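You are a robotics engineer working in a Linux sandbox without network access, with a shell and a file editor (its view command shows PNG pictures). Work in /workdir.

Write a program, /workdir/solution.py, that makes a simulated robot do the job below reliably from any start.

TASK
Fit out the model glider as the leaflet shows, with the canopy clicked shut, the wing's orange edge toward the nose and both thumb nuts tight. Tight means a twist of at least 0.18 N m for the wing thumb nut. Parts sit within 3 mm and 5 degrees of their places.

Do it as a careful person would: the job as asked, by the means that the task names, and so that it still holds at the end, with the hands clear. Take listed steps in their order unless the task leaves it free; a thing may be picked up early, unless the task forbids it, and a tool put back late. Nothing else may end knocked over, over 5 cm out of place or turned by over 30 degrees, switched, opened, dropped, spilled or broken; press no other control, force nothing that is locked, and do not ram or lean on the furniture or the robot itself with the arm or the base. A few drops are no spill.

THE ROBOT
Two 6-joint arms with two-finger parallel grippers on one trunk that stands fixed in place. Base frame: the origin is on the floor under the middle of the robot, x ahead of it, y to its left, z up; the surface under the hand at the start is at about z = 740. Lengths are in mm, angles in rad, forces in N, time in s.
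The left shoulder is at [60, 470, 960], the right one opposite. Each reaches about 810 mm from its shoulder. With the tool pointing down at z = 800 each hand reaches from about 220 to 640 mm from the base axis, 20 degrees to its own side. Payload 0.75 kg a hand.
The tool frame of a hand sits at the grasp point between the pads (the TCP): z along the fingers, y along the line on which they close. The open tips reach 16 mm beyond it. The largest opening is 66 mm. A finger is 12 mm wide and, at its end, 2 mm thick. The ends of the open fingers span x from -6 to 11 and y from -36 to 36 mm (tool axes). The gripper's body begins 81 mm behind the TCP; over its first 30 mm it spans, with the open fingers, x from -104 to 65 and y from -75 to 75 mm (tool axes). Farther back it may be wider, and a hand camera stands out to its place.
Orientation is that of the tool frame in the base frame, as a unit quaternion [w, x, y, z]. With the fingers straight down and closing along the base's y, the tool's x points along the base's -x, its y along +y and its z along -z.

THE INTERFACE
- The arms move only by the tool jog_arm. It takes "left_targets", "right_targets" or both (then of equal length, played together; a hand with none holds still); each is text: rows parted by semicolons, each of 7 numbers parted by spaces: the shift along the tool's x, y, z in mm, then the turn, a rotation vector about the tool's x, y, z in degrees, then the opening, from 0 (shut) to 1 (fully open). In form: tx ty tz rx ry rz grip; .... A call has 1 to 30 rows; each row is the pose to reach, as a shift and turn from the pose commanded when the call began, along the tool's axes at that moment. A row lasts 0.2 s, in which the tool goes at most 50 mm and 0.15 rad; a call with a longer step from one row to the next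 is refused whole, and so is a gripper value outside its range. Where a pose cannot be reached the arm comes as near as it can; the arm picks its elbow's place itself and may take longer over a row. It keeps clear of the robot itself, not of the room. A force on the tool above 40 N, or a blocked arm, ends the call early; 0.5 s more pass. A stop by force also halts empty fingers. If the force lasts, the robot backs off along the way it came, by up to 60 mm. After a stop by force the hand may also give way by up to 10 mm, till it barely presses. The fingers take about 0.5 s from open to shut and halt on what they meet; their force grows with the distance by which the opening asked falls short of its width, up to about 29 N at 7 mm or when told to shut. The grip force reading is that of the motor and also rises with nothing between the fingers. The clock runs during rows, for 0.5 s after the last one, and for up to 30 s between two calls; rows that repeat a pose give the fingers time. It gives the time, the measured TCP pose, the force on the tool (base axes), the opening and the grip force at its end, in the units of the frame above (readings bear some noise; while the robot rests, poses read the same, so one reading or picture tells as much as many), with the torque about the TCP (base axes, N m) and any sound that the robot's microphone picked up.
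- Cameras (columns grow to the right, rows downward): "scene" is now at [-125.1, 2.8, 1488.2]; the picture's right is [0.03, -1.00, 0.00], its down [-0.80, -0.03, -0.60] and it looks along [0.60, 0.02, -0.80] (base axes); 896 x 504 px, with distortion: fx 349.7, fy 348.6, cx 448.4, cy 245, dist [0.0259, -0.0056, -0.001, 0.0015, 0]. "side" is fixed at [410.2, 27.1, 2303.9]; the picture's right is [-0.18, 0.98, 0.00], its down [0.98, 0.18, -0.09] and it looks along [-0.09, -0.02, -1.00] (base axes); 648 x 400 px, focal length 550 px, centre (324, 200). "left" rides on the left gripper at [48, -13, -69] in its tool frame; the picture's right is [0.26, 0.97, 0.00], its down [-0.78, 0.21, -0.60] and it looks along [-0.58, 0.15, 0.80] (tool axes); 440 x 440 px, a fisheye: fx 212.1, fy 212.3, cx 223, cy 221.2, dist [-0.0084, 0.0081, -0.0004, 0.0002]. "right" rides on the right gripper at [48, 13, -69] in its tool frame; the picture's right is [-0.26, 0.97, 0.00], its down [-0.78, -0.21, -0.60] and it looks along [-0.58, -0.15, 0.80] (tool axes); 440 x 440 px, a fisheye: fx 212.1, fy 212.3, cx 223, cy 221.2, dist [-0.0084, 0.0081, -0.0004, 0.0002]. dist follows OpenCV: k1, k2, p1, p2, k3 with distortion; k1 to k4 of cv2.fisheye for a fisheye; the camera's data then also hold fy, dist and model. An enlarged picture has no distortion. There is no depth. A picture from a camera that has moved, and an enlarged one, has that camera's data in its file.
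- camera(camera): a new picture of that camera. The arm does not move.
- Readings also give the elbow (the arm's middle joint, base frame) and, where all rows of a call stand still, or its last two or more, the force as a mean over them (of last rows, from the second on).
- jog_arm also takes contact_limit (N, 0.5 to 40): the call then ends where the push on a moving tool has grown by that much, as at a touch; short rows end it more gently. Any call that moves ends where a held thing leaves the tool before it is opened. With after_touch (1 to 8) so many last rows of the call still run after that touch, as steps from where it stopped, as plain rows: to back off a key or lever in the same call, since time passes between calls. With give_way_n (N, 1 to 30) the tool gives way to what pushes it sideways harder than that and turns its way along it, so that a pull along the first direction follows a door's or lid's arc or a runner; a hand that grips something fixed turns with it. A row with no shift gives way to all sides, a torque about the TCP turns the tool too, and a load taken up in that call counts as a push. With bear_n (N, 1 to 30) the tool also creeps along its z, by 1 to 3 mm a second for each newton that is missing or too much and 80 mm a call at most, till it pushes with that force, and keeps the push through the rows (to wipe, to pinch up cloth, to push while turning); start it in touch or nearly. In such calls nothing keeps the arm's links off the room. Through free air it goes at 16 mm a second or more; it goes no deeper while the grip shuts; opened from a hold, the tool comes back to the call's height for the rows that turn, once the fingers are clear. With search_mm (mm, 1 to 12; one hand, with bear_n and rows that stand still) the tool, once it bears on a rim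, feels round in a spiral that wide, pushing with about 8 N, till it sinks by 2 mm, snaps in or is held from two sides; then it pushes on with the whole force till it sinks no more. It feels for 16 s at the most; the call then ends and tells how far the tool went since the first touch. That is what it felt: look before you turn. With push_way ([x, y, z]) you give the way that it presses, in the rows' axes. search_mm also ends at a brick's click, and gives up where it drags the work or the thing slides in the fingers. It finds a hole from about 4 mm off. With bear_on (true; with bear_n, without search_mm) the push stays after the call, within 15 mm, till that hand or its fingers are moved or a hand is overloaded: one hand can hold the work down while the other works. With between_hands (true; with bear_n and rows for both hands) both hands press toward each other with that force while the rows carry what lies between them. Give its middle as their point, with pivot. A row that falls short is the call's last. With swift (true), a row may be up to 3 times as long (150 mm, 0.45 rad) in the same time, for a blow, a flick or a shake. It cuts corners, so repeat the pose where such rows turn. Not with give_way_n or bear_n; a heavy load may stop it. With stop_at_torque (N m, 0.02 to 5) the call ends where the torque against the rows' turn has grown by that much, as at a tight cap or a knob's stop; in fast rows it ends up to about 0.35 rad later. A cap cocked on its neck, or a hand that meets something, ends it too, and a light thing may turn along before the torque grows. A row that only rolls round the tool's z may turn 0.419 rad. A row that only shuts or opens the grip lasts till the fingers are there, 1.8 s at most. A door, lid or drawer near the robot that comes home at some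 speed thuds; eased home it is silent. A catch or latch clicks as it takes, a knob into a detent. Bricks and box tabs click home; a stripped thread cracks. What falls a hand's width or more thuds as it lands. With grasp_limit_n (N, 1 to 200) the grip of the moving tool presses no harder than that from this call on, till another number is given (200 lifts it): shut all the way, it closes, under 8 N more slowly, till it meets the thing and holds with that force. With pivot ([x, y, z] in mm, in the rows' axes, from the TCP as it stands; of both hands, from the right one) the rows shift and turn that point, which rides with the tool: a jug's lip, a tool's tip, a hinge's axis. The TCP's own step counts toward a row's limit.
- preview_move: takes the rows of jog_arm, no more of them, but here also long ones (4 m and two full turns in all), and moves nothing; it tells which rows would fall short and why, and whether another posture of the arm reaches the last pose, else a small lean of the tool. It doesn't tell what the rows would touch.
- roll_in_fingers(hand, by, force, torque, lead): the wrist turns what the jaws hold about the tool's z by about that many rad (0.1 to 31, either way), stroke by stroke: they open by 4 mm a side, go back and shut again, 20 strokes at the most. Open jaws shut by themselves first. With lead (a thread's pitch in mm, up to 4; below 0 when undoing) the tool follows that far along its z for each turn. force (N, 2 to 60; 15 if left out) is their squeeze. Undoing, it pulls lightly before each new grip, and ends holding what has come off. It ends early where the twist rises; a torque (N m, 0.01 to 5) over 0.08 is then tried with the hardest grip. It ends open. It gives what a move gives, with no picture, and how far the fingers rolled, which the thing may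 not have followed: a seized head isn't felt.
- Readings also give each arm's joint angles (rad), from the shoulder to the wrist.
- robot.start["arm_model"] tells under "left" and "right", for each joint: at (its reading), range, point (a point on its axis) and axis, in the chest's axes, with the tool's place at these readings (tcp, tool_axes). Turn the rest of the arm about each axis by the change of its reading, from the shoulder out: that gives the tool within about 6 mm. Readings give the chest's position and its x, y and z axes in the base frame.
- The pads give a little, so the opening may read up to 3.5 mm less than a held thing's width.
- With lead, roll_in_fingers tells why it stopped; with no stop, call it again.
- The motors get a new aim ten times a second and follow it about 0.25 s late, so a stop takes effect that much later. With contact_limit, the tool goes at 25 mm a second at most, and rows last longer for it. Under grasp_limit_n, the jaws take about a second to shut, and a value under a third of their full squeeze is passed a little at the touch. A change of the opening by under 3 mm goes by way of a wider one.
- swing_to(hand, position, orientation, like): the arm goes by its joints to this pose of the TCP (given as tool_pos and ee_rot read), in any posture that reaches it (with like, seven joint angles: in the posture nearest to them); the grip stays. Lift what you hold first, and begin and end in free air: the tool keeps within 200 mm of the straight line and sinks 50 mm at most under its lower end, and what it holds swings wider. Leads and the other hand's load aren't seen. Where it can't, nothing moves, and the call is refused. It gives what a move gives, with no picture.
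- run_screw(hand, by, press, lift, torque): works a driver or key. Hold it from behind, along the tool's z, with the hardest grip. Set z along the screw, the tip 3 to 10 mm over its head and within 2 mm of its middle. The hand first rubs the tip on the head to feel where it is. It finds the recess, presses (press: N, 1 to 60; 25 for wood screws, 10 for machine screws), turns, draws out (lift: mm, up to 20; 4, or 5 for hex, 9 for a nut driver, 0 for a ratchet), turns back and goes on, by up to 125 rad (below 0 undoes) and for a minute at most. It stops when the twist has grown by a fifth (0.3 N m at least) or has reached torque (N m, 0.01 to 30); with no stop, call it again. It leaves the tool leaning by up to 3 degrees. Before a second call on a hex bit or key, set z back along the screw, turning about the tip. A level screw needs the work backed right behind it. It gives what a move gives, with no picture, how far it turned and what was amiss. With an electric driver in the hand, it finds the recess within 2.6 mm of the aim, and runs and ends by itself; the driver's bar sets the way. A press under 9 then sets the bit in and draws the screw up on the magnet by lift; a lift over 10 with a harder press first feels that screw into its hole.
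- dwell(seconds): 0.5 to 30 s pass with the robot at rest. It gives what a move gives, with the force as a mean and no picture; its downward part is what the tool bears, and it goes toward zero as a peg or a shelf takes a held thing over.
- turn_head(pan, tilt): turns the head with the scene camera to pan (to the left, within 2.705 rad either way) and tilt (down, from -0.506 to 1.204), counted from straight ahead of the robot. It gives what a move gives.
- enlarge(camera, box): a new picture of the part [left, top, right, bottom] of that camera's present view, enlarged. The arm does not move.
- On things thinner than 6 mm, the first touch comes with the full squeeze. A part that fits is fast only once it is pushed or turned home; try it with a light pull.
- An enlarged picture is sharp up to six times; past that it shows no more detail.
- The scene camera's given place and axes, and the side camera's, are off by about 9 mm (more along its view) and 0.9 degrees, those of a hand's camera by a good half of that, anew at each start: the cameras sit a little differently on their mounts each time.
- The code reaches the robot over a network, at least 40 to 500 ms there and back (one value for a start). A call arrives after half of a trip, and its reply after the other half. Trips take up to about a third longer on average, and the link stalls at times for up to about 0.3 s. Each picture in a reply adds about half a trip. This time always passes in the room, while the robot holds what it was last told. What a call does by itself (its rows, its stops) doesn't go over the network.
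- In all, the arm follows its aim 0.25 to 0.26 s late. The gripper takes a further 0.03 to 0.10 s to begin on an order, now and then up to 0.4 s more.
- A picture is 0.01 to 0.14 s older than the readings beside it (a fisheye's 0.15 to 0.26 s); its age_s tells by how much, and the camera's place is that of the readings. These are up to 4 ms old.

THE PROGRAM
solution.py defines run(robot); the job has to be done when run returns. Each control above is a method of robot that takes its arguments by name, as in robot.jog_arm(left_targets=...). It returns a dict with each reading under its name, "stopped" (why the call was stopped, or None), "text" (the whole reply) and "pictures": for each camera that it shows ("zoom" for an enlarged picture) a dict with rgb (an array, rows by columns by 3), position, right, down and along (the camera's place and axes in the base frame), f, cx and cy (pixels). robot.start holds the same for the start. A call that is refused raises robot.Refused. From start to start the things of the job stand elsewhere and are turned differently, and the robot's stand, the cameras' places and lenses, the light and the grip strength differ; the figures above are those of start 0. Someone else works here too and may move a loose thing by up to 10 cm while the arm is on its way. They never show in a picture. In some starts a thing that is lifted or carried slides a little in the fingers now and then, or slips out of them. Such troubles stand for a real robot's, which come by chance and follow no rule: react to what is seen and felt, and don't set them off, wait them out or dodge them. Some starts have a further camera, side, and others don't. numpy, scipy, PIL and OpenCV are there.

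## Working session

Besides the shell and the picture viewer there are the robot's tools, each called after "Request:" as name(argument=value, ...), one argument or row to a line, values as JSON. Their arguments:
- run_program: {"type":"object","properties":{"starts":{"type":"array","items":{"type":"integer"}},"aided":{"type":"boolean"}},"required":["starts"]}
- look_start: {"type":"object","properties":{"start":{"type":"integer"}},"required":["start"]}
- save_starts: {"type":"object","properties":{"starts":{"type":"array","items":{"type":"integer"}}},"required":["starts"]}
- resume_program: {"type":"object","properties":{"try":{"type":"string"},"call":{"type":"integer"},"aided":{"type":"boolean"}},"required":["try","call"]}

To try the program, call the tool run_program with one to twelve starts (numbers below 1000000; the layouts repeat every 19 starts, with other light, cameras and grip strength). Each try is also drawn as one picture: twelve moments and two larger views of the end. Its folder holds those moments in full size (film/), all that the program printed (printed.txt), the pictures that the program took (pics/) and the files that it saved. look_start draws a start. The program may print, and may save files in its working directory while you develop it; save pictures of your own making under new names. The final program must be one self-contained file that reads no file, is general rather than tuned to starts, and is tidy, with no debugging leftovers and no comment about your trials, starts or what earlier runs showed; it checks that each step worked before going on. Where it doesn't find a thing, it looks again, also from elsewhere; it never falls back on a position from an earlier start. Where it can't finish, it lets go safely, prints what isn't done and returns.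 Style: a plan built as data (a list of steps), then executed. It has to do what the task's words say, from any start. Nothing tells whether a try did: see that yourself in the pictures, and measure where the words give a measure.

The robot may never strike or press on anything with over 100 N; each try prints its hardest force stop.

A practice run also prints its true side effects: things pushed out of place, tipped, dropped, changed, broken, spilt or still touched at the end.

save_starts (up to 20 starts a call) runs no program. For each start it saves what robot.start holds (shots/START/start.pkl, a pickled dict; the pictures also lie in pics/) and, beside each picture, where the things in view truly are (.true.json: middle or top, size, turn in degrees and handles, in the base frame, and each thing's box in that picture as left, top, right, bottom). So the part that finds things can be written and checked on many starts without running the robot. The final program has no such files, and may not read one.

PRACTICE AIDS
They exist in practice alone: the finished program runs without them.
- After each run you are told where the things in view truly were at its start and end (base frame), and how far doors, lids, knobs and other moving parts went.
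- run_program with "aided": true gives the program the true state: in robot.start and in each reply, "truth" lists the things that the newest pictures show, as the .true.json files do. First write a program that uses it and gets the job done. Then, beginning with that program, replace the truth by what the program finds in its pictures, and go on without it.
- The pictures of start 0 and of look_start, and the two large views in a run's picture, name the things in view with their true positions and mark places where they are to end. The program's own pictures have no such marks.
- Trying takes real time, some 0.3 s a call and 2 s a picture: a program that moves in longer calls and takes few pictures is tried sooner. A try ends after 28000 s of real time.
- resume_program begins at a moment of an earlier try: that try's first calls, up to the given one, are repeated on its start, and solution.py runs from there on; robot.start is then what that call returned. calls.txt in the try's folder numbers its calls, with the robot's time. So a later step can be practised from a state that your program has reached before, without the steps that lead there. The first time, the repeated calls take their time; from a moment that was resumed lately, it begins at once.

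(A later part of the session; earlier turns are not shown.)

```bash
cd /workdir; ls; ls src dev runs; wc -l src/*.py dev/*.py
```

```text
dev
pics
runs
shots
solution.py
src
start0
w
dev:
ba.py
base.py
build.py
draw.py
e1.py
e2.py
e3.py
e4.py
e5.py
fing.py
geo.py
harness.py
kin0.py
lg.sh
lib.py
mock.py
mont.py
par0.py
t1.py
t2.py
vis0.py

runs:
002_start0
003_start0
004_start0
004_start5
005_start0
005_start5
006_start0
007_start0
008_start15
009_start0
009_start19
009_start27
009_start8

src:
a_geometry.py
b_models.py
c_vision.py
d_arm.py
e_parts.py
f_world.py
h_routes.py
   205 src/a_geometry.py
   109 src/b_models.py
   240 src/c_vision.py
   235 src/d_arm.py
   149 src/e_parts.py
   190 src/f_world.py
   121 src/h_routes.py
    53 dev/ba.py
    36 dev/base.py
     4 dev/build.py
    11 dev/draw.py
    34 dev/e1.py
    34 dev/e2.py
    28 dev/e3.py
    57 dev/e4.py
    88 dev/e5.py
    56 dev/fing.py
    39 dev/geo.py
    71 dev/harness.py
    47 dev/kin0.py
     8 dev/lib.py
    30 dev/mock.py
    13 dev/mont.py
    56 dev/par0.py
    17 dev/t1.py
    15 dev/t2.py
    13 dev/vis0.py
  1959 total
```

```bash
cd /workdir; cat src/a_geometry.py src/b_models.py
```

```text
"""Fits out the model glider as the leaflet shows.

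The kit, its parts and the grippers are described as convex solids. Fitting their edges to the
pictures tells where the parts lie, how they sit in the fingers and where the hands truly are.
Lengths are in mm. The kit frame has its origin in the middle of the board's top, x away from the
robot, y toward the glider's nose and z up.
"""
import itertools
from collections import namedtuple

import cv2
import numpy as np
from scipy.spatial import ConvexHull
from scipy.spatial.transform import Rotation

X, Y, Z = np.eye(3)
DEG = np.pi / 180


# ---------------------------------------------------------------- rigid motions

def skew(v):
    return np.array([[0, -v[2], v[1]], [v[2], 0, -v[0]], [-v[1], v[0], 0.0]])


def rotation(vector):
    return cv2.Rodrigues(np.asarray(vector, float))[0]


def rotvec(R):
    return Rotation.from_matrix(R[:3, :3]).as_rotvec()


def pose(R=None, p=(0, 0, 0)):
    T = np.eye(4)
    if R is not None:
        T[:3, :3] = R[:3, :3]
    T[:3, 3] = p
    return T


def shift(*p):
    return pose(None, np.ravel(p))


def turn(axis, angle):
    return pose(rotation(np.asarray(axis, float) * angle))


def inverse(T):
    return pose(T[:3, :3].T, -T[:3, :3].T @ T[:3, 3])


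def apply(T, points):
    return np.asarray(points, float) @ T[:3, :3].T + T[:3, 3]


def nudge(T, twist):
    """T shifted by twist[:3] and turned about its own origin by twist[3:], in the outer axes."""
    return pose(rotation(twist[3:]) @ T[:3, :3], T[:3, 3] + twist[:3])


def twist_between(A, B):
    """The twist that nudges A onto B."""
    return np.r_[B[:3, 3] - A[:3, 3], rotvec(B[:3, :3] @ A[:3, :3].T)]


def unit(v):
    return v / np.maximum(np.linalg.norm(v, axis=-1, keepdims=True), 1e-12)


def angle_between(a, b):
    return float(np.arccos(np.clip(unit(a) @ unit(b), -1, 1)))


def swing_onto(a, b):
    """The least rotation that takes direction a to direction b."""
    axis = np.cross(a, b)
    if np.linalg.norm(axis) < 1e-9:
        axis = np.cross(a, np.eye(3)[np.argmin(np.abs(a))])
    return rotation(unit(axis) * angle_between(a, b))


def wrap(angle, period=2 * np.pi):
    return (angle + period / 2) % period - period / 2


# ---------------------------------------------------------------- solids

def rounded(corners, radius, steps=3):
    """Outline of a convex polygon (anticlockwise) with its corners rounded."""
    corners = np.asarray(corners, float)
    radii = np.broadcast_to(radius, len(corners))
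    outline = []
    for before, here, after, r in zip(np.roll(corners, 1, 0), corners, np.roll(corners, -1, 0), radii):
        a, b = unit(here - before), unit(after - here)
        start = np.arctan2(-a[0], a[1])
        bend = wrap(np.arctan2(-b[0], b[1]) - start)
        centre = here + unit(b - a) * r / np.cos(bend / 2)
        angles = start + bend * np.linspace(0, 1, steps + 1 if r else 1)
        outline += list(centre + r * np.c_[np.cos(angles), np.sin(angles)])
    return np.array(outline)


def inset(outline, by):
    a = unit(outline - np.roll(outline, 1, 0))
    b = np.roll(a, -1, 0)
    inward = np.c_[-(a + b)[:, 1], (a + b)[:, 0]] / (1 + (a * b).sum(1, keepdims=True))
    return outline + by * inward


def slab(outline, z0, z1, below=0.0, above=0.0):
    """Corners of a prism whose lower and upper edges are rounded."""
    def levels(z, r, inward):
        angles = np.array([0, 0.5, 1] if r else [0]) * np.pi / 2
        return [(z + inward * r * (1 - np.sin(t)), r * (1 - np.cos(t))) for t in angles]
    outline = np.asarray(outline, float)
    return np.vstack([np.c_[inset(outline, by), np.full(len(outline), z)]
                      for z, by in levels(z0, below, 1) + levels(z1, above, -1)])


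def rectangle(x0, x1, y0, y1):
    return np.array([(x0, y0), (x1, y0), (x1, y1), (x0, y1)], float)


def box(x0, x1, y0, y1, z0, z1, radius=0.0):
    if not radius:
        return slab(rectangle(x0, x1, y0, y1), z0, z1)
    return slab(rounded(rectangle(x0, x1, y0, y1), radius * 1.01, 2), z0, z1, radius, radius)


def lathe(profile, at=(0, 0, 0), axis=Z, sides=20):
    """Corners of a convex body of revolution, from (height, radius) pairs."""
    angles = np.arange(sides) * 2 * np.pi / sides
    points = np.vstack([np.c_[r * np.cos(angles), r * np.sin(angles), np.full(sides, h)] for h, r in profile])
    return points @ swing_onto(Z, axis).T + at


def disc(at, radius):
    return lathe([(-0.3, radius), (0.05, radius)], at, sides=16)


class Solid:
    """A convex solid of one material."""

    def __init__(self, material, corners):
        self.material = material
        self.corners = np.asarray(corners, float)
        self.hull = ConvexHull(self.corners)
        self.planes = self.hull.equations[np.unique(self.hull.equations.round(4) + 0.0, axis=0, return_index=True)[1]]
        self.middle = (self.corners.min(0) + self.corners.max(0)) / 2
        self.radius = np.linalg.norm(self.corners - self.middle, axis=1).max()

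    def edges(self):
        """Yields both ends of each edge and the normals of the faces beside it."""
        normals = self.hull.equations[:, :3]
        for face, (ends, others) in enumerate(zip(self.hull.simplices, self.hull.neighbors)):
            for k, other in enumerate(others):
                if face < other and normals[face] @ normals[other] < 0.99999:
                    yield ends[k - 1], ends[k - 2], normals[face], normals[other]


class Shape:
    """A rigid set of solids, with its edges cut into short pieces."""

    def __init__(self, *solids):
        self.solids = [Solid(material, corners) for material, corners in solids]
        self.corners = np.vstack([s.corners for s in self.solids])
        self.middles = np.array([s.middle for s in self.solids])
        self.radii = np.array([s.radius for s in self.solids])
        pieces, normals, first = [], [], 0
        for number, solid in enumerate(self.solids):
            for i, j, one, other in solid.edges():
                count = int(np.linalg.norm(solid.corners[i] - solid.corners[j]) / 15) + 1
                for k in range(count):
                    pieces.append((number, first + i, first + j, k / count, (k + 1) / count))
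                    normals.append((one, other))
            first += len(solid.corners)
        pieces = np.array(pieces)
        self.edge_solid = pieces[:, 0].astype(int)
        self.edge_ends = pieces[:, 1:3].astype(int)
        self.edge_span = pieces[:, 3:]
        self.edge_normals = np.array(normals)
        self.edge_sharp = (self.edge_normals[:, 0] * self.edge_normals[:, 1]).sum(1) < np.cos(55 * DEG)

    def along_edges(self, pieces, fraction):
        a, b = self.corners[self.edge_ends[pieces].T]
        low, high = self.edge_span[pieces].T
        return a + (b - a) * (low + (high - low) * fraction)[:, None]

    def depth_inside(self, points, margin):
        """How deep the deepest of the points lies in the shape grown by margin."""
        deepest = 0.0
        near = np.linalg.norm(points[:, None] - self.middles, axis=2) < self.radii + margin
        for k in np.flatnonzero(near.any(0)):
            planes = self.solids[k].planes
            deepest = max(deepest, margin - (points[near[:, k]] @ planes[:, :3].T + planes[:, 3]).max(1).min())
        return deepest


class Body:
    """A shape at a pose. Bodies that are only masks hide others and are not fitted themselves."""

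    def __init__(self, shape, T, mask=False):
        self.shape, self.T, self.mask = shape, T, mask
# ---------------------------------------------------------------- the kit and the hands

COLOURS = dict(wood=(200, 160, 100), table=(150, 143, 136), white=(220, 215, 205), grey=(70, 70, 70),
               black=(35, 33, 32), hole=(25, 22, 20), finger=(22, 20, 18), orange=(205, 90, 30),
               red=(170, 35, 30), blue=(55, 85, 160), green=(50, 120, 65))
FISHEYE_FIELD = 1.06
TABLE_HEIGHT = 740
BOARD_HALF = np.array([135, 430])
BOARD_THICKNESS = 12

TABLE = Shape(("table", box(-400, 400, -700, 700, -40, -BOARD_THICKNESS - 0.01)))
BOARD = Shape(
    ("wood", box(-135, 135, -429.5, 429.5, -BOARD_THICKNESS, 0, 1.5)),
    *[("black", box(-128, -72, y - 5, y + 5, 0, 10, 1)) for y in (-110, 110)],
    *[("black", box(x - 5, x + 5, -295, -245, 0, 10, 1)) for x in (0, 80)],
    ("grey", box(-110, -70, -410, -310, 0, 10)),
    *[("hole", disc((-90, y, 10), 5.1)) for y in (-390, -330)],
    ("black", box(75, 105, 310, 322, 0, 50, 1.5)),
    ("steel", lathe([(322, 5.5), (344, 5.5)], (90, 0, 34), Y, 12)))

DECK = 75
AXIS = 57.7


def below_deck(corners):
    return np.minimum(corners, (np.inf, np.inf, DECK - 0.3))


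FUSELAGE = Shape(
    ("grey", box(-45, 45, -70, 110, 0, 14, 1.5)),
    ("black", box(-6, 6, -5, 50, 14, 40, 1)),
    ("white", below_deck(lathe([(-30, 23.8), (153.5, 23.8), (172, 16.1)], (0, 0, AXIS), Y, 32))),
    ("white", below_deck(np.vstack([lathe([(-30, 23)], (0, 0, AXIS), Y), lathe([(-84, 10)], (0, 0, 63), Y)]))),
    ("white", np.vstack([lathe([(-84, 10)], (0, 0, 63), Y), lathe([(-180, 8)], (0, 0, 64), Y)])),
    ("steel", lathe([(172, 6), (195, 6), (196, 5)], (0, 0, AXIS), Y)),
    ("white", box(-21.5, 21.5, 30, 152, DECK - 8, DECK - 0.2)),
    *[("white", box(x, x + 3, 41, 148, DECK - 0.2, 82.8)) for x in (-16.5, 13.5)],
    *[("white", box(-13.5, 13.5, y, y + 3, DECK - 0.2, 82.8)) for y in (41, 73, 117, 145)],
    ("white", box(-46, 46, -34, 24, 69, DECK, 1.5)),
    *[("steel", lathe([(DECK, 3), (98, 3), (99, 2)], (x, -5, 0), sides=12)) for x in (-30, 30)],
    ("white", box(-14, 14, -178, -128, 68, DECK, 1.5)),
    *[("steel", lathe([(DECK, 2.5), (94, 2.5), (95, 1.5)], (0, y, 0), sides=12)) for y in (-165, -141)])

WING = Shape(
    ("white", slab(rounded([(-60, -28.2), (60, -28.2), (180, -12.3), (180, 28), (-180, 28), (-180, -12.3)],
                           [0, 0, 11.6, 18.8, 18.8, 11.6]), 0, 9, 2.9, 2.9)),
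    ("orange", box(-157.5, 157.5, 19, 28.3, -0.3, 9.3, 2)),
    *[("orange", box(x, x + 24, -15, 21, 8, 9.2)) for x in (-132, 108)],
    *[("hole", disc((x, 0, 9), 3.3)) for x in (-30, 30)],
    *[("hole", disc((x, 8, 9), 4.2)) for x in (-152, 152)])
TAILPLANE = Shape(
    ("white", slab(rounded(rectangle(-65, 65, -23, 23), 11.6), 0, 8, 2.4, 2.4)),
    *[("hole", disc((0, y, z), 2.6)) for y in (-12, 12) for z in (0.25, 8)])
FIN = Shape(
    ("orange", box(-6.4, 6.4, -23, 23, 0, 13.5)),
    ("orange", slab(rounded([(-23, 12.5), (23, 12.5), (-6, 75), (-30, 75)], [0, 0, 3.6, 3.6]),
                    -3.2, 3.2, 1.5, 1.5)[:, [2, 0, 1]]))
NOSE = Shape(("orange", lathe([(0, 16.1), (16.4, 16.1), (26, 15.3), (36, 12.9), (45, 8.6), (51.4, 2.8)], sides=24)))
CANOPY = Shape(("black", slab(rounded(rectangle(-20, 20, -57, 57), 8.5), 0, 32, 0, 7)))
NUT = Shape(
    ("red", lathe([(5, 12.9), (15, 12.9)], sides=24)),
    ("red", lathe([(0, 7), (5, 7)], sides=12)),
    *[("hole", disc((0, 0, z), 3.2)) for z in (0.25, 15)])
SENSOR = Shape(
    ("steel", lathe([(0, 4), (8, 4)], sides=12)),
    ("steel", lathe([(8, 9.8), (20, 9.8)], sides=6)),
    ("steel", lathe([(20, 8), (29, 8), (30, 7)], sides=16)),
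    ("green", lathe([(22, 8.15), (29, 8.15)], sides=16)),
    ("gold", lathe([(30, 3), (36, 3)], sides=12)))


def block(material, length):
    return Shape((material, box(-13, 13, -length / 2, length / 2, 0, 24)))


# A hand's pose is that of the point midway between its fingertips, with the tool's axes.
TIP = shift(3.6, 0, 15)


def frustum(near, far):
    """Corners between two cross-sections of a finger, each as (x0, x1, y0, y1, z) in the tool frame."""
    return np.array([(x, y, s[4]) for s in (near, far) for x in s[:2] for y in s[2:4]]) - TIP[:3, 3]


FINGER = frustum((-1.3, 8.6, 0, 1.6, 16), (-20.4, 18.5, 5.2, 24, -35))
KNUCKLE = frustum((-20.5, 18.6, 5.1, 24.1, -34), (-30, 32, 6, 29, -48)), frustum((-30, 32, 6, 29, -48), (-27, 27, 7, 29, -81))


def finger_pair(gap, *solids):
    return Shape(*[("finger", (corners + (0, gap / 2, 0)) * (1, side, 1)) for corners in solids for side in (-1, 1)])


def skin(corners, spacing):
    """Points on the surface of a solid with eight corners that are ordered like those of a frustum."""
    c = np.reshape(corners, (2, 2, 2, 3))
    counts = [int(np.linalg.norm(np.diff(c, axis=k), axis=-1).max() / spacing) + 2 for k in range(3)]
    grid = np.stack(np.meshgrid(*[np.linspace(0, 1, n) for n in counts], indexing="ij"), -1).reshape(-1, 3)
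    a, b, d = (np.c_[1 - t, t] for t in grid[((grid == 0) | (grid == 1)).any(1)].T)
    return np.einsum("ni,nj,nk,ijkc->nc", a, b, d, c)


FINGER_SKIN = skin(frustum((-1.3, 8.6, 0, 1.6, 16), (-8.8, 12.5, 2, 10.4, -4)), 5)
SHANK_SKIN = np.vstack([skin(frustum((-8.8, 12.5, 2, 10.4, -4), (-20.4, 18.5, 5.2, 24, -35)), 10),
                        skin(KNUCKLE[1], 14)])
BODY_SKIN = np.vstack([skin(frustum((-30, 30, -75, 75, -79), (-38, 38, -75, 75, -115)), 20),
                       skin(frustum((44, 67, -24, 24, -66), (44, 69, -24, 24, -92)), 20),
                       skin(frustum((-108, -68, -23, 23, -96), (-122, -40, -23, 23, -145)), 20),
                       skin(frustum((-45, 35, -35, 35, -130), (-45, 45, -40, 40, -235)), 30)])
BACKDROP = Shape(("table", box(-900, 900, -900, 900, 150, 160)))
```

```bash
cd /workdir; cat src/c_vision.py src/d_arm.py
```

```text
# ---------------------------------------------------------------- pictures

CHANNELS = np.array([[0.33, 0.34, 0.33], [0.9, -0.9, 0.0], [0.0, 0.9, -0.9]], np.float32)


class View:
    """A picture with its lens and the camera's pose in the kit frame."""

    def __init__(self, picture, T=None):
        self.rgb = picture["rgb"]
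        self.given = pose(Rotation.from_matrix(np.c_[picture["right"], picture["down"], picture["along"]]).as_matrix(),
                          picture["position"])
        self.T = self.given if T is None else T
        self.focal = np.array([picture["f"], picture.get("fy", picture["f"])], float)
        self.centre = np.array([picture["cx"], picture["cy"]], float) - 0.5
        self.model = picture.get("model")
        self.dist = np.array(picture.get("dist", [0] * 5), float)
        self.size = np.array(self.rgb.shape[1::-1])
        self.signal = cv2.GaussianBlur(self.rgb.astype(np.float32) @ CHANNELS.T, (0, 0), 0.6)

    def pixels(self, points):
        """Pixels of points that are given in the camera's frame."""
        k = self.dist
        if self.model == "fisheye":
            r = np.maximum(np.hypot(points[:, 0], points[:, 1]), 1e-9)
            t = np.arctan2(r, points[:, 2])
            flat = points[:, :2] * (t * np.polyval([k[3], k[2], k[1], k[0], 1], np.minimum(t * t, 2)) / r)[:, None]
        else:
            x, y = np.clip(points[:, :2] / np.maximum(points[:, 2:], 1e-3), -2, 2).T
            r2 = x * x + y * y
            radial = 1 + r2 * (k[0] + r2 * (k[1] + r2 * k[4]))
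            flat = np.c_[x * radial + 2 * k[2] * x * y + k[3] * (r2 + 2 * x * x),
                         y * radial + 2 * k[3] * x * y + k[2] * (r2 + 2 * y * y)]
        return flat * self.focal + self.centre

    def project(self, points):
        return self.pixels(apply(inverse(self.T), np.atleast_2d(points)))

    def rays(self, pixels):
        """Unit directions through pixels, in the kit frame."""
        pixels = np.atleast_2d(pixels).astype(float)
        flat = (pixels - self.centre) / self.focal
        for _ in range(4):
            if self.model == "fisheye":
                t = np.maximum(np.linalg.norm(flat, axis=1, keepdims=True), 1e-9)
                ahead = np.c_[flat * np.sin(t) / t, np.cos(t)]
            else:
                ahead = unit(np.c_[flat, np.ones(len(flat))])
            flat = flat + (pixels - self.pixels(ahead)) / self.focal
        return ahead @ self.T[:3, :3].T

    def at_height(self, pixels, z):
        """Where the rays through pixels meet a level plane."""
        rays = self.rays(pixels)
        return self.T[:3, 3] + rays * ((z - self.T[2, 3]) / np.minimum(rays[:, 2], -1e-3))[:, None]

    def shows(self, pixels, margin=3):
        inside = ((pixels > margin) & (pixels < self.size - 1 - margin)).all(1)
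        if self.model == "fisheye":
            inside &= np.linalg.norm((pixels - self.centre) / self.focal, axis=1) < FISHEYE_FIELD
        return inside

    def read(self, image, pixels):
        pixels = np.asarray(pixels, np.float32)
        grid = pixels if pixels.ndim == 3 else pixels[None]
        values = cv2.remap(image, grid[..., 0], grid[..., 1], cv2.INTER_LINEAR, borderMode=cv2.BORDER_REPLICATE)
        return values if pixels.ndim == 3 else values[0]


Hits = namedtuple("Hits", "depth body solid colour normal")


def cast(eye, rays, bodies):
    """What each ray from the eye meets first. A body number of -1 stands for nothing."""
    count = len(rays)
    hits = Hits(np.full(count, 1e5), np.full(count, -1), np.full(count, -1), np.full((count, 3), np.nan), np.zeros((count, 3)))
    for number, body in enumerate(bodies):
        origin, ways = apply(inverse(body.T), eye), rays @ body.T[:3, :3]
        toward = body.shape.middles - origin
        ahead = ways @ toward.T
        near = ((toward ** 2).sum(1) - ahead ** 2 < body.shape.radii ** 2) & (ahead > -body.shape.radii)
        for k in np.flatnonzero(near.any(0)):
            solid, which = body.shape.solids[k], np.flatnonzero(near[:, k])
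            slope = ways[which] @ solid.planes[:, :3].T + 1e-12
            reach = -(solid.planes[:, :3] @ origin + solid.planes[:, 3]) / slope
            entries = np.where(slope < 0, reach, -np.inf)
            face = entries.argmax(1)
            enter = entries[np.arange(len(which)), face]
            met = (enter > 0) & (enter < np.where(slope > 0, reach, np.inf).min(1)) & (enter < hits.depth[which])
            which = which[met]
            hits.depth[which], hits.body[which], hits.solid[which] = enter[met], number, k
            hits.colour[which] = COLOURS.get(solid.material, np.nan)
            hits.normal[which] = solid.planes[face[met], :3] @ body.T[:3, :3].T
    return hits


class Edges:
    """Points on the edges of one body that a view should show, and the edges found near them."""

    def __init__(self, view, body, bodies, most=400, spacing=3.0):
        self.view, self.body = view, body
        shape = body.shape
        everything = np.arange(len(shape.edge_solid))
        to_camera = inverse(view.T) @ body.T
        eye = inverse(to_camera)[:3, 3]
        starts, ends = shape.along_edges(everything, 0.0), shape.along_edges(everything, 1.0)
        facing = np.einsum("nij,nj->ni", shape.edge_normals, eye - starts) > 0
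        pieces = np.flatnonzero((facing[:, 0] != facing[:, 1]) | (facing.all(1) & shape.edge_sharp))
        a, b = (view.pixels(apply(to_camera, p[pieces])) for p in (starts, ends))
        lengths = np.linalg.norm(b - a, axis=1) * (view.shows(a) | view.shows(b) | view.shows((a + b) / 2))
        total = np.r_[0, np.cumsum(lengths)]
        marks = np.arange(spacing / 2, total[-1], max(spacing, total[-1] / (2 * most)))
        k = np.searchsorted(total, marks) - 1
        self.pieces, self.fraction = pieces[k], (marks - total[k]) / lengths[k]
        self.points = shape.along_edges(self.pieces, self.fraction)
        tangent = unit(ends - starts)[self.pieces]
        self.uv = self.project()
        self.tangent = unit(view.pixels(apply(to_camera, self.points + 0.1 * tangent)) - self.uv)
        self.across = self.tangent[:, ::-1] * (1, -1)
        self.range = np.linalg.norm(self.points - eye, axis=1)
        self.contrast = np.zeros((len(marks), 3))
        self.keep(view.shows(self.uv))
        if len(self.uv):
            self.keep_visible(bodies)
        self.keep(np.linspace(0, len(self.uv) - 1, min(most, len(self.uv))).astype(int))

    def keep(self, which):
        for name in ("pieces", "fraction", "points", "uv", "tangent", "across", "range", "contrast"):
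            setattr(self, name, getattr(self, name)[which])

    def keep_visible(self, bodies):
        """Keeps the points that nothing hides and that have unlike surfaces on their two sides."""
        view, count = self.view, len(self.uv)
        sides = np.vstack([self.uv + 0.8 * self.across, self.uv - 0.8 * self.across, self.uv])
        hits = cast(view.T[:3, 3], view.rays(sides), bodies)
        depth, body, solid, colour, normal = (h.reshape(3, count, *h.shape[1:]) for h in hits)
        own = (body[:2] == bodies.index(self.body)) & (solid[:2] == self.body.shape.edge_solid[self.pieces])
        masked = np.array([b.mask for b in bodies] + [False])[body].any(0)
        lit = np.nan_to_num(colour[:2]) * (0.8 + 0.2 * normal[:2, :, 2:])
        self.contrast = np.where(np.isnan(colour[:2]).any(0), 0, lit[0] - lit[1]) @ CHANNELS.T
        unlike = (~(colour[0] == colour[1]).all(1) & ((solid[0] != solid[1]) | (body[0] != body[1]))
                  | ((normal[0] * normal[1]).sum(1) < 0.7) | (np.abs(depth[0] - depth[1]) > 8))
        self.keep(own.any(0) & ~masked & unlike & (depth[2] > self.range - 0.7))

    def project(self):
        return self.view.pixels(apply(inverse(self.view.T) @ self.body.T, self.points))

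    def search(self, reach):
        """Finds up to four steps in the picture across each point, within reach pixels."""
        offsets = np.arange(-reach - 1.0, reach + 1.1, 0.5)
        line = self.uv[:, None] + self.across[:, None] * offsets[:, None]
        profile = sum(self.view.read(self.view.signal, line + s * self.tangent[:, None]) for s in (-1.3, 0, 1.3)) / 3
        slope = profile[:, 2:] - profile[:, :-2]
        size = np.linalg.norm(slope, axis=2)
        known = np.linalg.norm(self.contrast, axis=1, keepdims=True) > 45
        agreement = np.einsum("nkc,nc->nk", unit(slope), unit(self.contrast))
        merit = np.where(known, np.clip(0.5 + agreement, 0, 1), 0.8) * size
        left, mid, right = size[:, :-2], size[:, 1:-1], size[:, 2:]
        merit = np.where((mid >= left) & (mid > right), merit[:, 1:-1], 0)
        place = offsets[2:-2] + 0.25 * np.clip((right - left) / np.maximum(2 * mid - left - right, 1e-6), -1, 1)
        best = np.argsort(-merit, axis=1)[:, :4]
        self.found = np.take_along_axis(place, best, 1)
        strength = np.take_along_axis(merit, best, 1)
        self.strength = np.where(strength > 3.5, strength ** 2 / (strength ** 2 + 8 ** 2), 0) * np.sqrt(strength / (strength[:, :1] + 1e-6))

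    def match(self, tolerance):
        """Distances in pixels from the points to their likeliest edges, and how far to trust them."""
        apart = self.found - ((self.project() - self.uv) * self.across).sum(1, keepdims=True)
        trust = self.strength / (1 + (apart / tolerance) ** 2) ** 2
        best = trust.argmax(1)[:, None]
        return np.take_along_axis(apart, best, 1)[:, 0], np.take_along_axis(trust, best, 1)[:, 0]

    def slopes(self):
        """How the points move across their edges, in pixels, per shift along the kit's axes."""
        points = apply(self.body.T, self.points)
        here = self.view.project(points)
        return points, np.stack([((self.view.project(points + 0.05 * axis) - here) * self.across).sum(1) for axis in (X, Y, Z)], 1) / 0.05

    def noise(self):
        return np.hypot(0.8, 0.35 * self.view.focal[0] / self.range)

    def support(self):
        """The share of the points that lie on an edge of the picture."""
        if len(self.uv) < 6:
            return 0.0
        self.search(3)
        return float(self.match(1.5 * self.noise()[:, None])[1].mean())


Unknown = namedtuple("Unknown", "things prior information")


def spread(shift_mm, turn_deg):
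    """The information matrix of a pose that is known to about so many mm and degrees."""
    return np.diag(np.r_[np.broadcast_to(shift_mm, 3), np.broadcast_to(turn_deg, 3) * DEG] ** -2.0)


def unknown(things, information):
    """Views or bodies that move as one, expected where the first of them is now."""
    return Unknown(things, things[0].T.copy(), information)


def fit(sights, unknowns, reaches=(10, 5, 3)):
    """Moves the unknowns till the bodies' edges lie on those in the pictures.

    A sight is a view, the bodies whose edges count in it, and all bodies that may hide them.
    Returns the information that the pictures gave about the unknowns.
    """
    size = 6 * len(unknowns)
    seen = np.zeros((size, size))
    for reach in reaches:
        edges = [Edges(view, body, bodies) for view, counted, bodies in sights for body in counted]
        edges = [e for e in edges if len(e.uv)]
        for e in edges:
            e.search(reach)
        for tolerance in np.geomspace(reach * 0.8, reach * 0.25, 5):
            seen, pull = np.zeros((size, size)), np.zeros(size)
            for e in edges:
                noise = e.noise()
                apart, trust = e.match(np.maximum(tolerance, noise)[:, None])
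                points, slopes = e.slopes()
                J = np.zeros((len(points), size))
                for k, u in enumerate(unknowns):
                    sign = (e.body in u.things) - (e.view in u.things)
                    if sign:
                        J[:, 6 * k:6 * k + 6] = sign * np.c_[slopes, np.cross(points - u.things[0].T[:3, 3], slopes)]
                weighted = J.T * (trust / np.maximum(noise, tolerance) ** 2)
                seen += weighted @ J
                pull += weighted @ apart
            total = seen.copy()
            for k, u in enumerate(unknowns):
                block = slice(6 * k, 6 * k + 6)
                total[block, block] += u.information
                pull[block] += u.information @ twist_between(u.things[0].T, u.prior)
            for u, step in zip(unknowns, np.linalg.solve(total, pull).reshape(-1, 6)):
                pivot = shift(u.things[0].T[:3, 3])
                motion = nudge(pivot, step) @ inverse(pivot)
                for thing in u.things:
                    thing.T = motion @ thing.T
    return seen
# ---------------------------------------------------------------- arms

UPPER_ARM = np.array([59.55, 0, 300])
FOREARM = 300.0
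WRIST_TO_TCP = 199.7
SHOULDER = {"left": np.array([60, 470, 960.0]), "right": np.array([60, -470, 960.0])}
JOINT_SIGNS = {"left": np.array([-1, 1, 1, -1, 1, -1]), "right": np.ones(6)}
# The elbow is kept bent and the wrist away from its singular posture, inside the joints' true ranges.
JOINT_LOW = np.array([-1.3, -1.0, 0.5, -1.9, 0.35, -2.95])
JOINT_HIGH = np.array([1.7, 1.15, 2.55, 1.9, 2.12, 2.95])
# How far a joint sags, and how far it trails its command because of friction.
SAG = np.array([0, 15, 8, 0, 0, 0]) / 1000
STICTION = np.array([5.7, 9, 8.5, 5, 3, 7]) / 1000
FULL_GAP = 66.0


def spin(axis, angles):
    """Rotations about the y (1) or z (2) axis by an array of angles."""
    R = np.zeros(np.shape(angles) + (3, 3))
    i, j = (axis + 1) % 3, (axis + 2) % 3
    R[..., axis, axis] = 1
    R[..., i, i] = R[..., j, j] = np.cos(angles)
    R[..., j, i] = np.sin(angles)
    R[..., i, j] = -R[..., j, i]
    return R


def forward(side, joints):
    """TCP poses and elbow places in the base frame, for one set of joint angles or for many."""
    q = np.moveaxis(joints * JOINT_SIGNS[side], -1, 0)
    upper = spin(2, q[0]) @ spin(1, q[1])
    fore = upper @ spin(1, q[2])
    elbow = SHOULDER[side] + upper @ UPPER_ARM
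    T = np.zeros(q.shape[1:] + (4, 4))
    T[..., :3, :3] = fore @ spin(2, q[3]) @ spin(1, q[4]) @ spin(2, q[5])
    T[..., :3, 3] = elbow + FOREARM * fore[..., 2] + WRIST_TO_TCP * T[..., :3, 2]
    T[..., 3, 3] = 1
    return T, elbow


def backward(side, T):
    """Joint angles for TCP poses in the base frame. For poses out of reach the arm points at them."""
    x, y, z = np.moveaxis(T[..., :3, 3] - WRIST_TO_TCP * T[..., :3, 2] - SHOULDER[side], -1, 0)
    length, lead = np.linalg.norm(UPPER_ARM), np.arctan2(UPPER_ARM[0], UPPER_ARM[2])
    bend = np.arccos(np.clip((x * x + y * y + z * z - length ** 2 - FOREARM ** 2) / (2 * length * FOREARM), -1, 0.98))
    waist = np.arctan2(y, x)
    lift = np.arctan2(np.hypot(x, y), z) - np.arctan2(FOREARM * np.sin(bend), length + FOREARM * np.cos(bend))
    M = np.swapaxes(spin(2, waist) @ spin(1, lift + bend), -1, -2) @ T[..., :3, :3]
    wrist = np.arctan2(M[..., 1, 2], M[..., 0, 2]), np.arccos(np.clip(M[..., 2, 2], -1, 1)), np.arctan2(M[..., 2, 1], -M[..., 2, 0])
    return np.stack([waist, lift - lead, bend + lead, *wrist], -1) * JOINT_SIGNS[side]


def joint_room(joints):
    """How far, in rad, joint angles stay from the nearest limit."""
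    return np.minimum(joints - JOINT_LOW, JOINT_HIGH - joints).min(-1)


def screw(twist):
    return pose(rotation(twist[3:]), twist[:3])


class Calibration:
    """A Kalman filter over what stands between an arm's readings and its true pose in the kit frame.

    The state holds the base's error, the joints' offsets, their play at the present posture and the
    error of the camera's mount.
    """
    BASE, OFFSETS, PLAY, MOUNT = (slice(k, k + 6) for k in range(0, 24, 6))
    PLAY_SPREAD = np.array([1.2, 1.5, 2, 3, 3, 3]) / 1000

    def __init__(self, side, base, mount):
        self.side, self.first_base, self.mount = side, base, mount
        self.state = np.zeros(24)
        self.covariance = np.diag(np.r_[16, 16, 5, np.array([0.4, 0.4, 1.2, 1, 1.2, 1.2, 2.5, 2.5, 2.5]) * DEG,
                                        self.PLAY_SPREAD, 0.4, 0.4, 0.4, np.full(3, 0.35 * DEG)] ** 2)

    def base(self):
        return screw(self.state[self.BASE]) @ self.first_base

    def offsets(self):
        return self.state[self.OFFSETS] + self.state[self.PLAY]

    def hand(self, joints):
        return self.base() @ forward(self.side, joints + self.offsets())[0] @ TIP

    def joints(self, T):
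        return backward(self.side, inverse(self.base()) @ T @ inverse(TIP)) - self.offsets()

    def camera_in_hand(self):
        return nudge(self.mount, self.state[self.MOUNT])

    def camera(self, joints):
        return self.hand(joints) @ self.camera_in_hand()

    def slopes(self, joints):
        here, state, columns = self.camera(joints), self.state, []
        for step in np.eye(24) * 1e-5:
            self.state = state + step
            columns.append(twist_between(here, self.camera(joints)) / 1e-5)
        self.state = state
        return np.array(columns).T

    def doubt(self, joints):
        """The covariance of the camera's pose."""
        J = self.slopes(joints)
        return J @ self.covariance @ J.T

    def moved(self, distance):
        """The play of the joints is drawn anew as they move by so many rad."""
        kept = np.ones(24)
        kept[self.PLAY] = np.exp(-0.03 - distance / 0.3)
        self.state = self.state * kept
        self.covariance = self.covariance * np.outer(kept, kept)
        self.covariance[self.PLAY, self.PLAY] += np.diag(self.PLAY_SPREAD ** 2 * (1 - kept[self.PLAY] ** 2))

    def learn(self, joints, camera, covariance):
        """Takes in where the camera was seen to be, as a fit that began from this filter's belief."""
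        for _ in range(2):
            J = self.slopes(joints)
            gain = self.covariance @ J.T @ np.linalg.inv(J @ self.covariance @ J.T)
            self.state = self.state + gain @ twist_between(self.camera(joints), camera)
        self.covariance = self.covariance - gain @ (J @ self.covariance @ J.T - covariance) @ gain.T


class Trouble(Exception):
    """Something went otherwise than planned."""


class Hand:
    """One arm with its gripper. Joint angles are as read; poses are true ones in the kit frame."""

    def __init__(self, robot, side):
        self.robot, self.side = robot, side
        self.calibration = None
        self.holding = self.hold = None
        self.take_readings(robot.start)
        self.aim = forward(side, self.joints - SAG)[0]
        self.opening = self.gap
        self.trailing = np.zeros(6)

    def take_readings(self, reply):
        def reading(name):
            return np.array(reply[f"{self.side}_{name}"], float)
        self.read_pose = pose(Rotation.from_quat(np.roll(reading("ee_rot"), -1)).as_matrix(), reading("tool_pos"))
        self.joints = backward(self.side, self.read_pose)
        self.gap = float(reading("finger_gap"))
        self.force = reading("mean force" if f"{self.side}_mean force" in reply else "wrist_force")
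        self.torque = reading("wrist_torque")
        self.text = reply["text"]

    def pose(self):
        return self.calibration.hand(self.joints)

    def held_pose(self):
        return self.pose() @ self.hold

    def call(self, tool, **arguments):
        """Runs a tool that moves this arm. Returns why it was stopped, if it was."""
        before = self.joints
        reply = getattr(self.robot, tool)(**arguments)
        self.take_readings(reply)
        if self.calibration:
            self.calibration.moved(np.abs(self.joints - before))
        return reply["stopped"]

    def forget_aim(self):
        """After a move that ended by itself, the command is taken to be where the arm stands."""
        self.aim, self.trailing = self.read_pose, np.zeros(6)

    def command(self, aims, opening=None, rest=0, **options):
        """Plays commanded TCP poses as rows. The grip changes with the first of them."""
        self.opening = self.opening if opening is None else float(np.clip(opening, 0, FULL_GAP))
        aims = list(aims) + [aims[-1]] * rest
        for first in range(0, len(aims), 30):
            batch = aims[first:first + 30]
            rows = [np.r_[D[:3, 3], rotvec(D) / DEG, self.opening / FULL_GAP] for D in inverse(self.aim) @ batch]
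            text = "; ".join(" ".join(f"{v:.3f}" for v in row) for row in rows)
            stopped = self.call("jog_arm", **{f"{self.side}_targets": text}, **options)
            self.aim = batch[-1]
            if stopped:
                self.forget_aim()
                return stopped
        return None

    def follow(self, *legs, step=45.0, **options):
        """Goes along paths of joint angles, leading each joint by what it sags and trails."""
        rows, before, commands = [], self.joints, [backward(self.side, self.aim)]
        for leg in legs:
            commands = commands[-1:]
            for after in leg:
                way = np.clip((after - before) / 0.001, -1, 1)
                self.trailing, before = self.trailing * (1 - np.abs(way)) + way, after
                commands.append(after - SAG + self.trailing * STICTION)
            rows += list(self.rows_through(np.array(commands), step))
        return self.command(rows, **options)

    def rows_through(self, commands, step):
        """Evenly spaced poses along a path of joint angles, none too far from the one before."""
        marks = np.linspace(0, len(commands) - 1, 20 * (len(commands) - 1) + 1)
        fine = np.stack([np.interp(marks, np.arange(len(commands)), q) for q in commands.T], 1)
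        T = forward(self.side, fine)[0]
        turns = np.linalg.norm(np.diff(T[:, :3, :3], axis=0), axis=(1, 2)) / np.sqrt(2)
        effort = np.r_[0, np.cumsum(np.maximum(np.linalg.norm(np.diff(T[:, :3, 3], axis=0), axis=1) / step, turns / 0.135))]
        rows = np.linspace(0, effort[-1], int(effort[-1]) + 2)[1:]
        return forward(self.side, np.stack([np.interp(rows, effort, q) for q in fine.T], 1))[0]

    def line(self, start, end):
        """Joint angles along a straight line."""
        twist = twist_between(start, end)
        count = int(max(np.linalg.norm(twist[:3]) / 20, np.linalg.norm(twist[3:]) / 0.1)) + 1
        return self.calibration.joints(np.array([nudge(start, twist * (k + 1) / count) for k in range(count)]))

    def go(self, *targets, **options):
        legs = [self.line(a, b) for a, b in zip((self.pose(),) + targets, targets)]
        if joint_room(np.vstack(legs)).min() < -0.2:
            raise Trouble(f"the {self.side} hand can't reach that far")
        return self.follow(*legs, **options)

    def miss(self, target):
        return twist_between(self.pose(), target)

    def settle(self, target, within=0.5, tries=4):
        """Corrects the command till the readings put the hand at the target."""
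        for _ in range(tries):
            miss = self.miss(target)
            if np.linalg.norm(miss[:3]) < within and np.linalg.norm(miss[3:]) < within * DEG:
                break
            error = self.calibration.joints(target) - self.joints
            way = np.where(np.abs(error) > np.array([0.4, 0.4, 0.6, 2, 1.5, 3]) / 1000, np.sign(error), self.trailing)
            lead = error + (way - self.trailing) * STICTION * 0.85
            self.trailing = way
            self.command([forward(self.side, backward(self.side, self.aim) + lead)[0]], rest=1)

    def grip(self, opening, **options):
        self.command([self.aim], opening=opening, **options)
```

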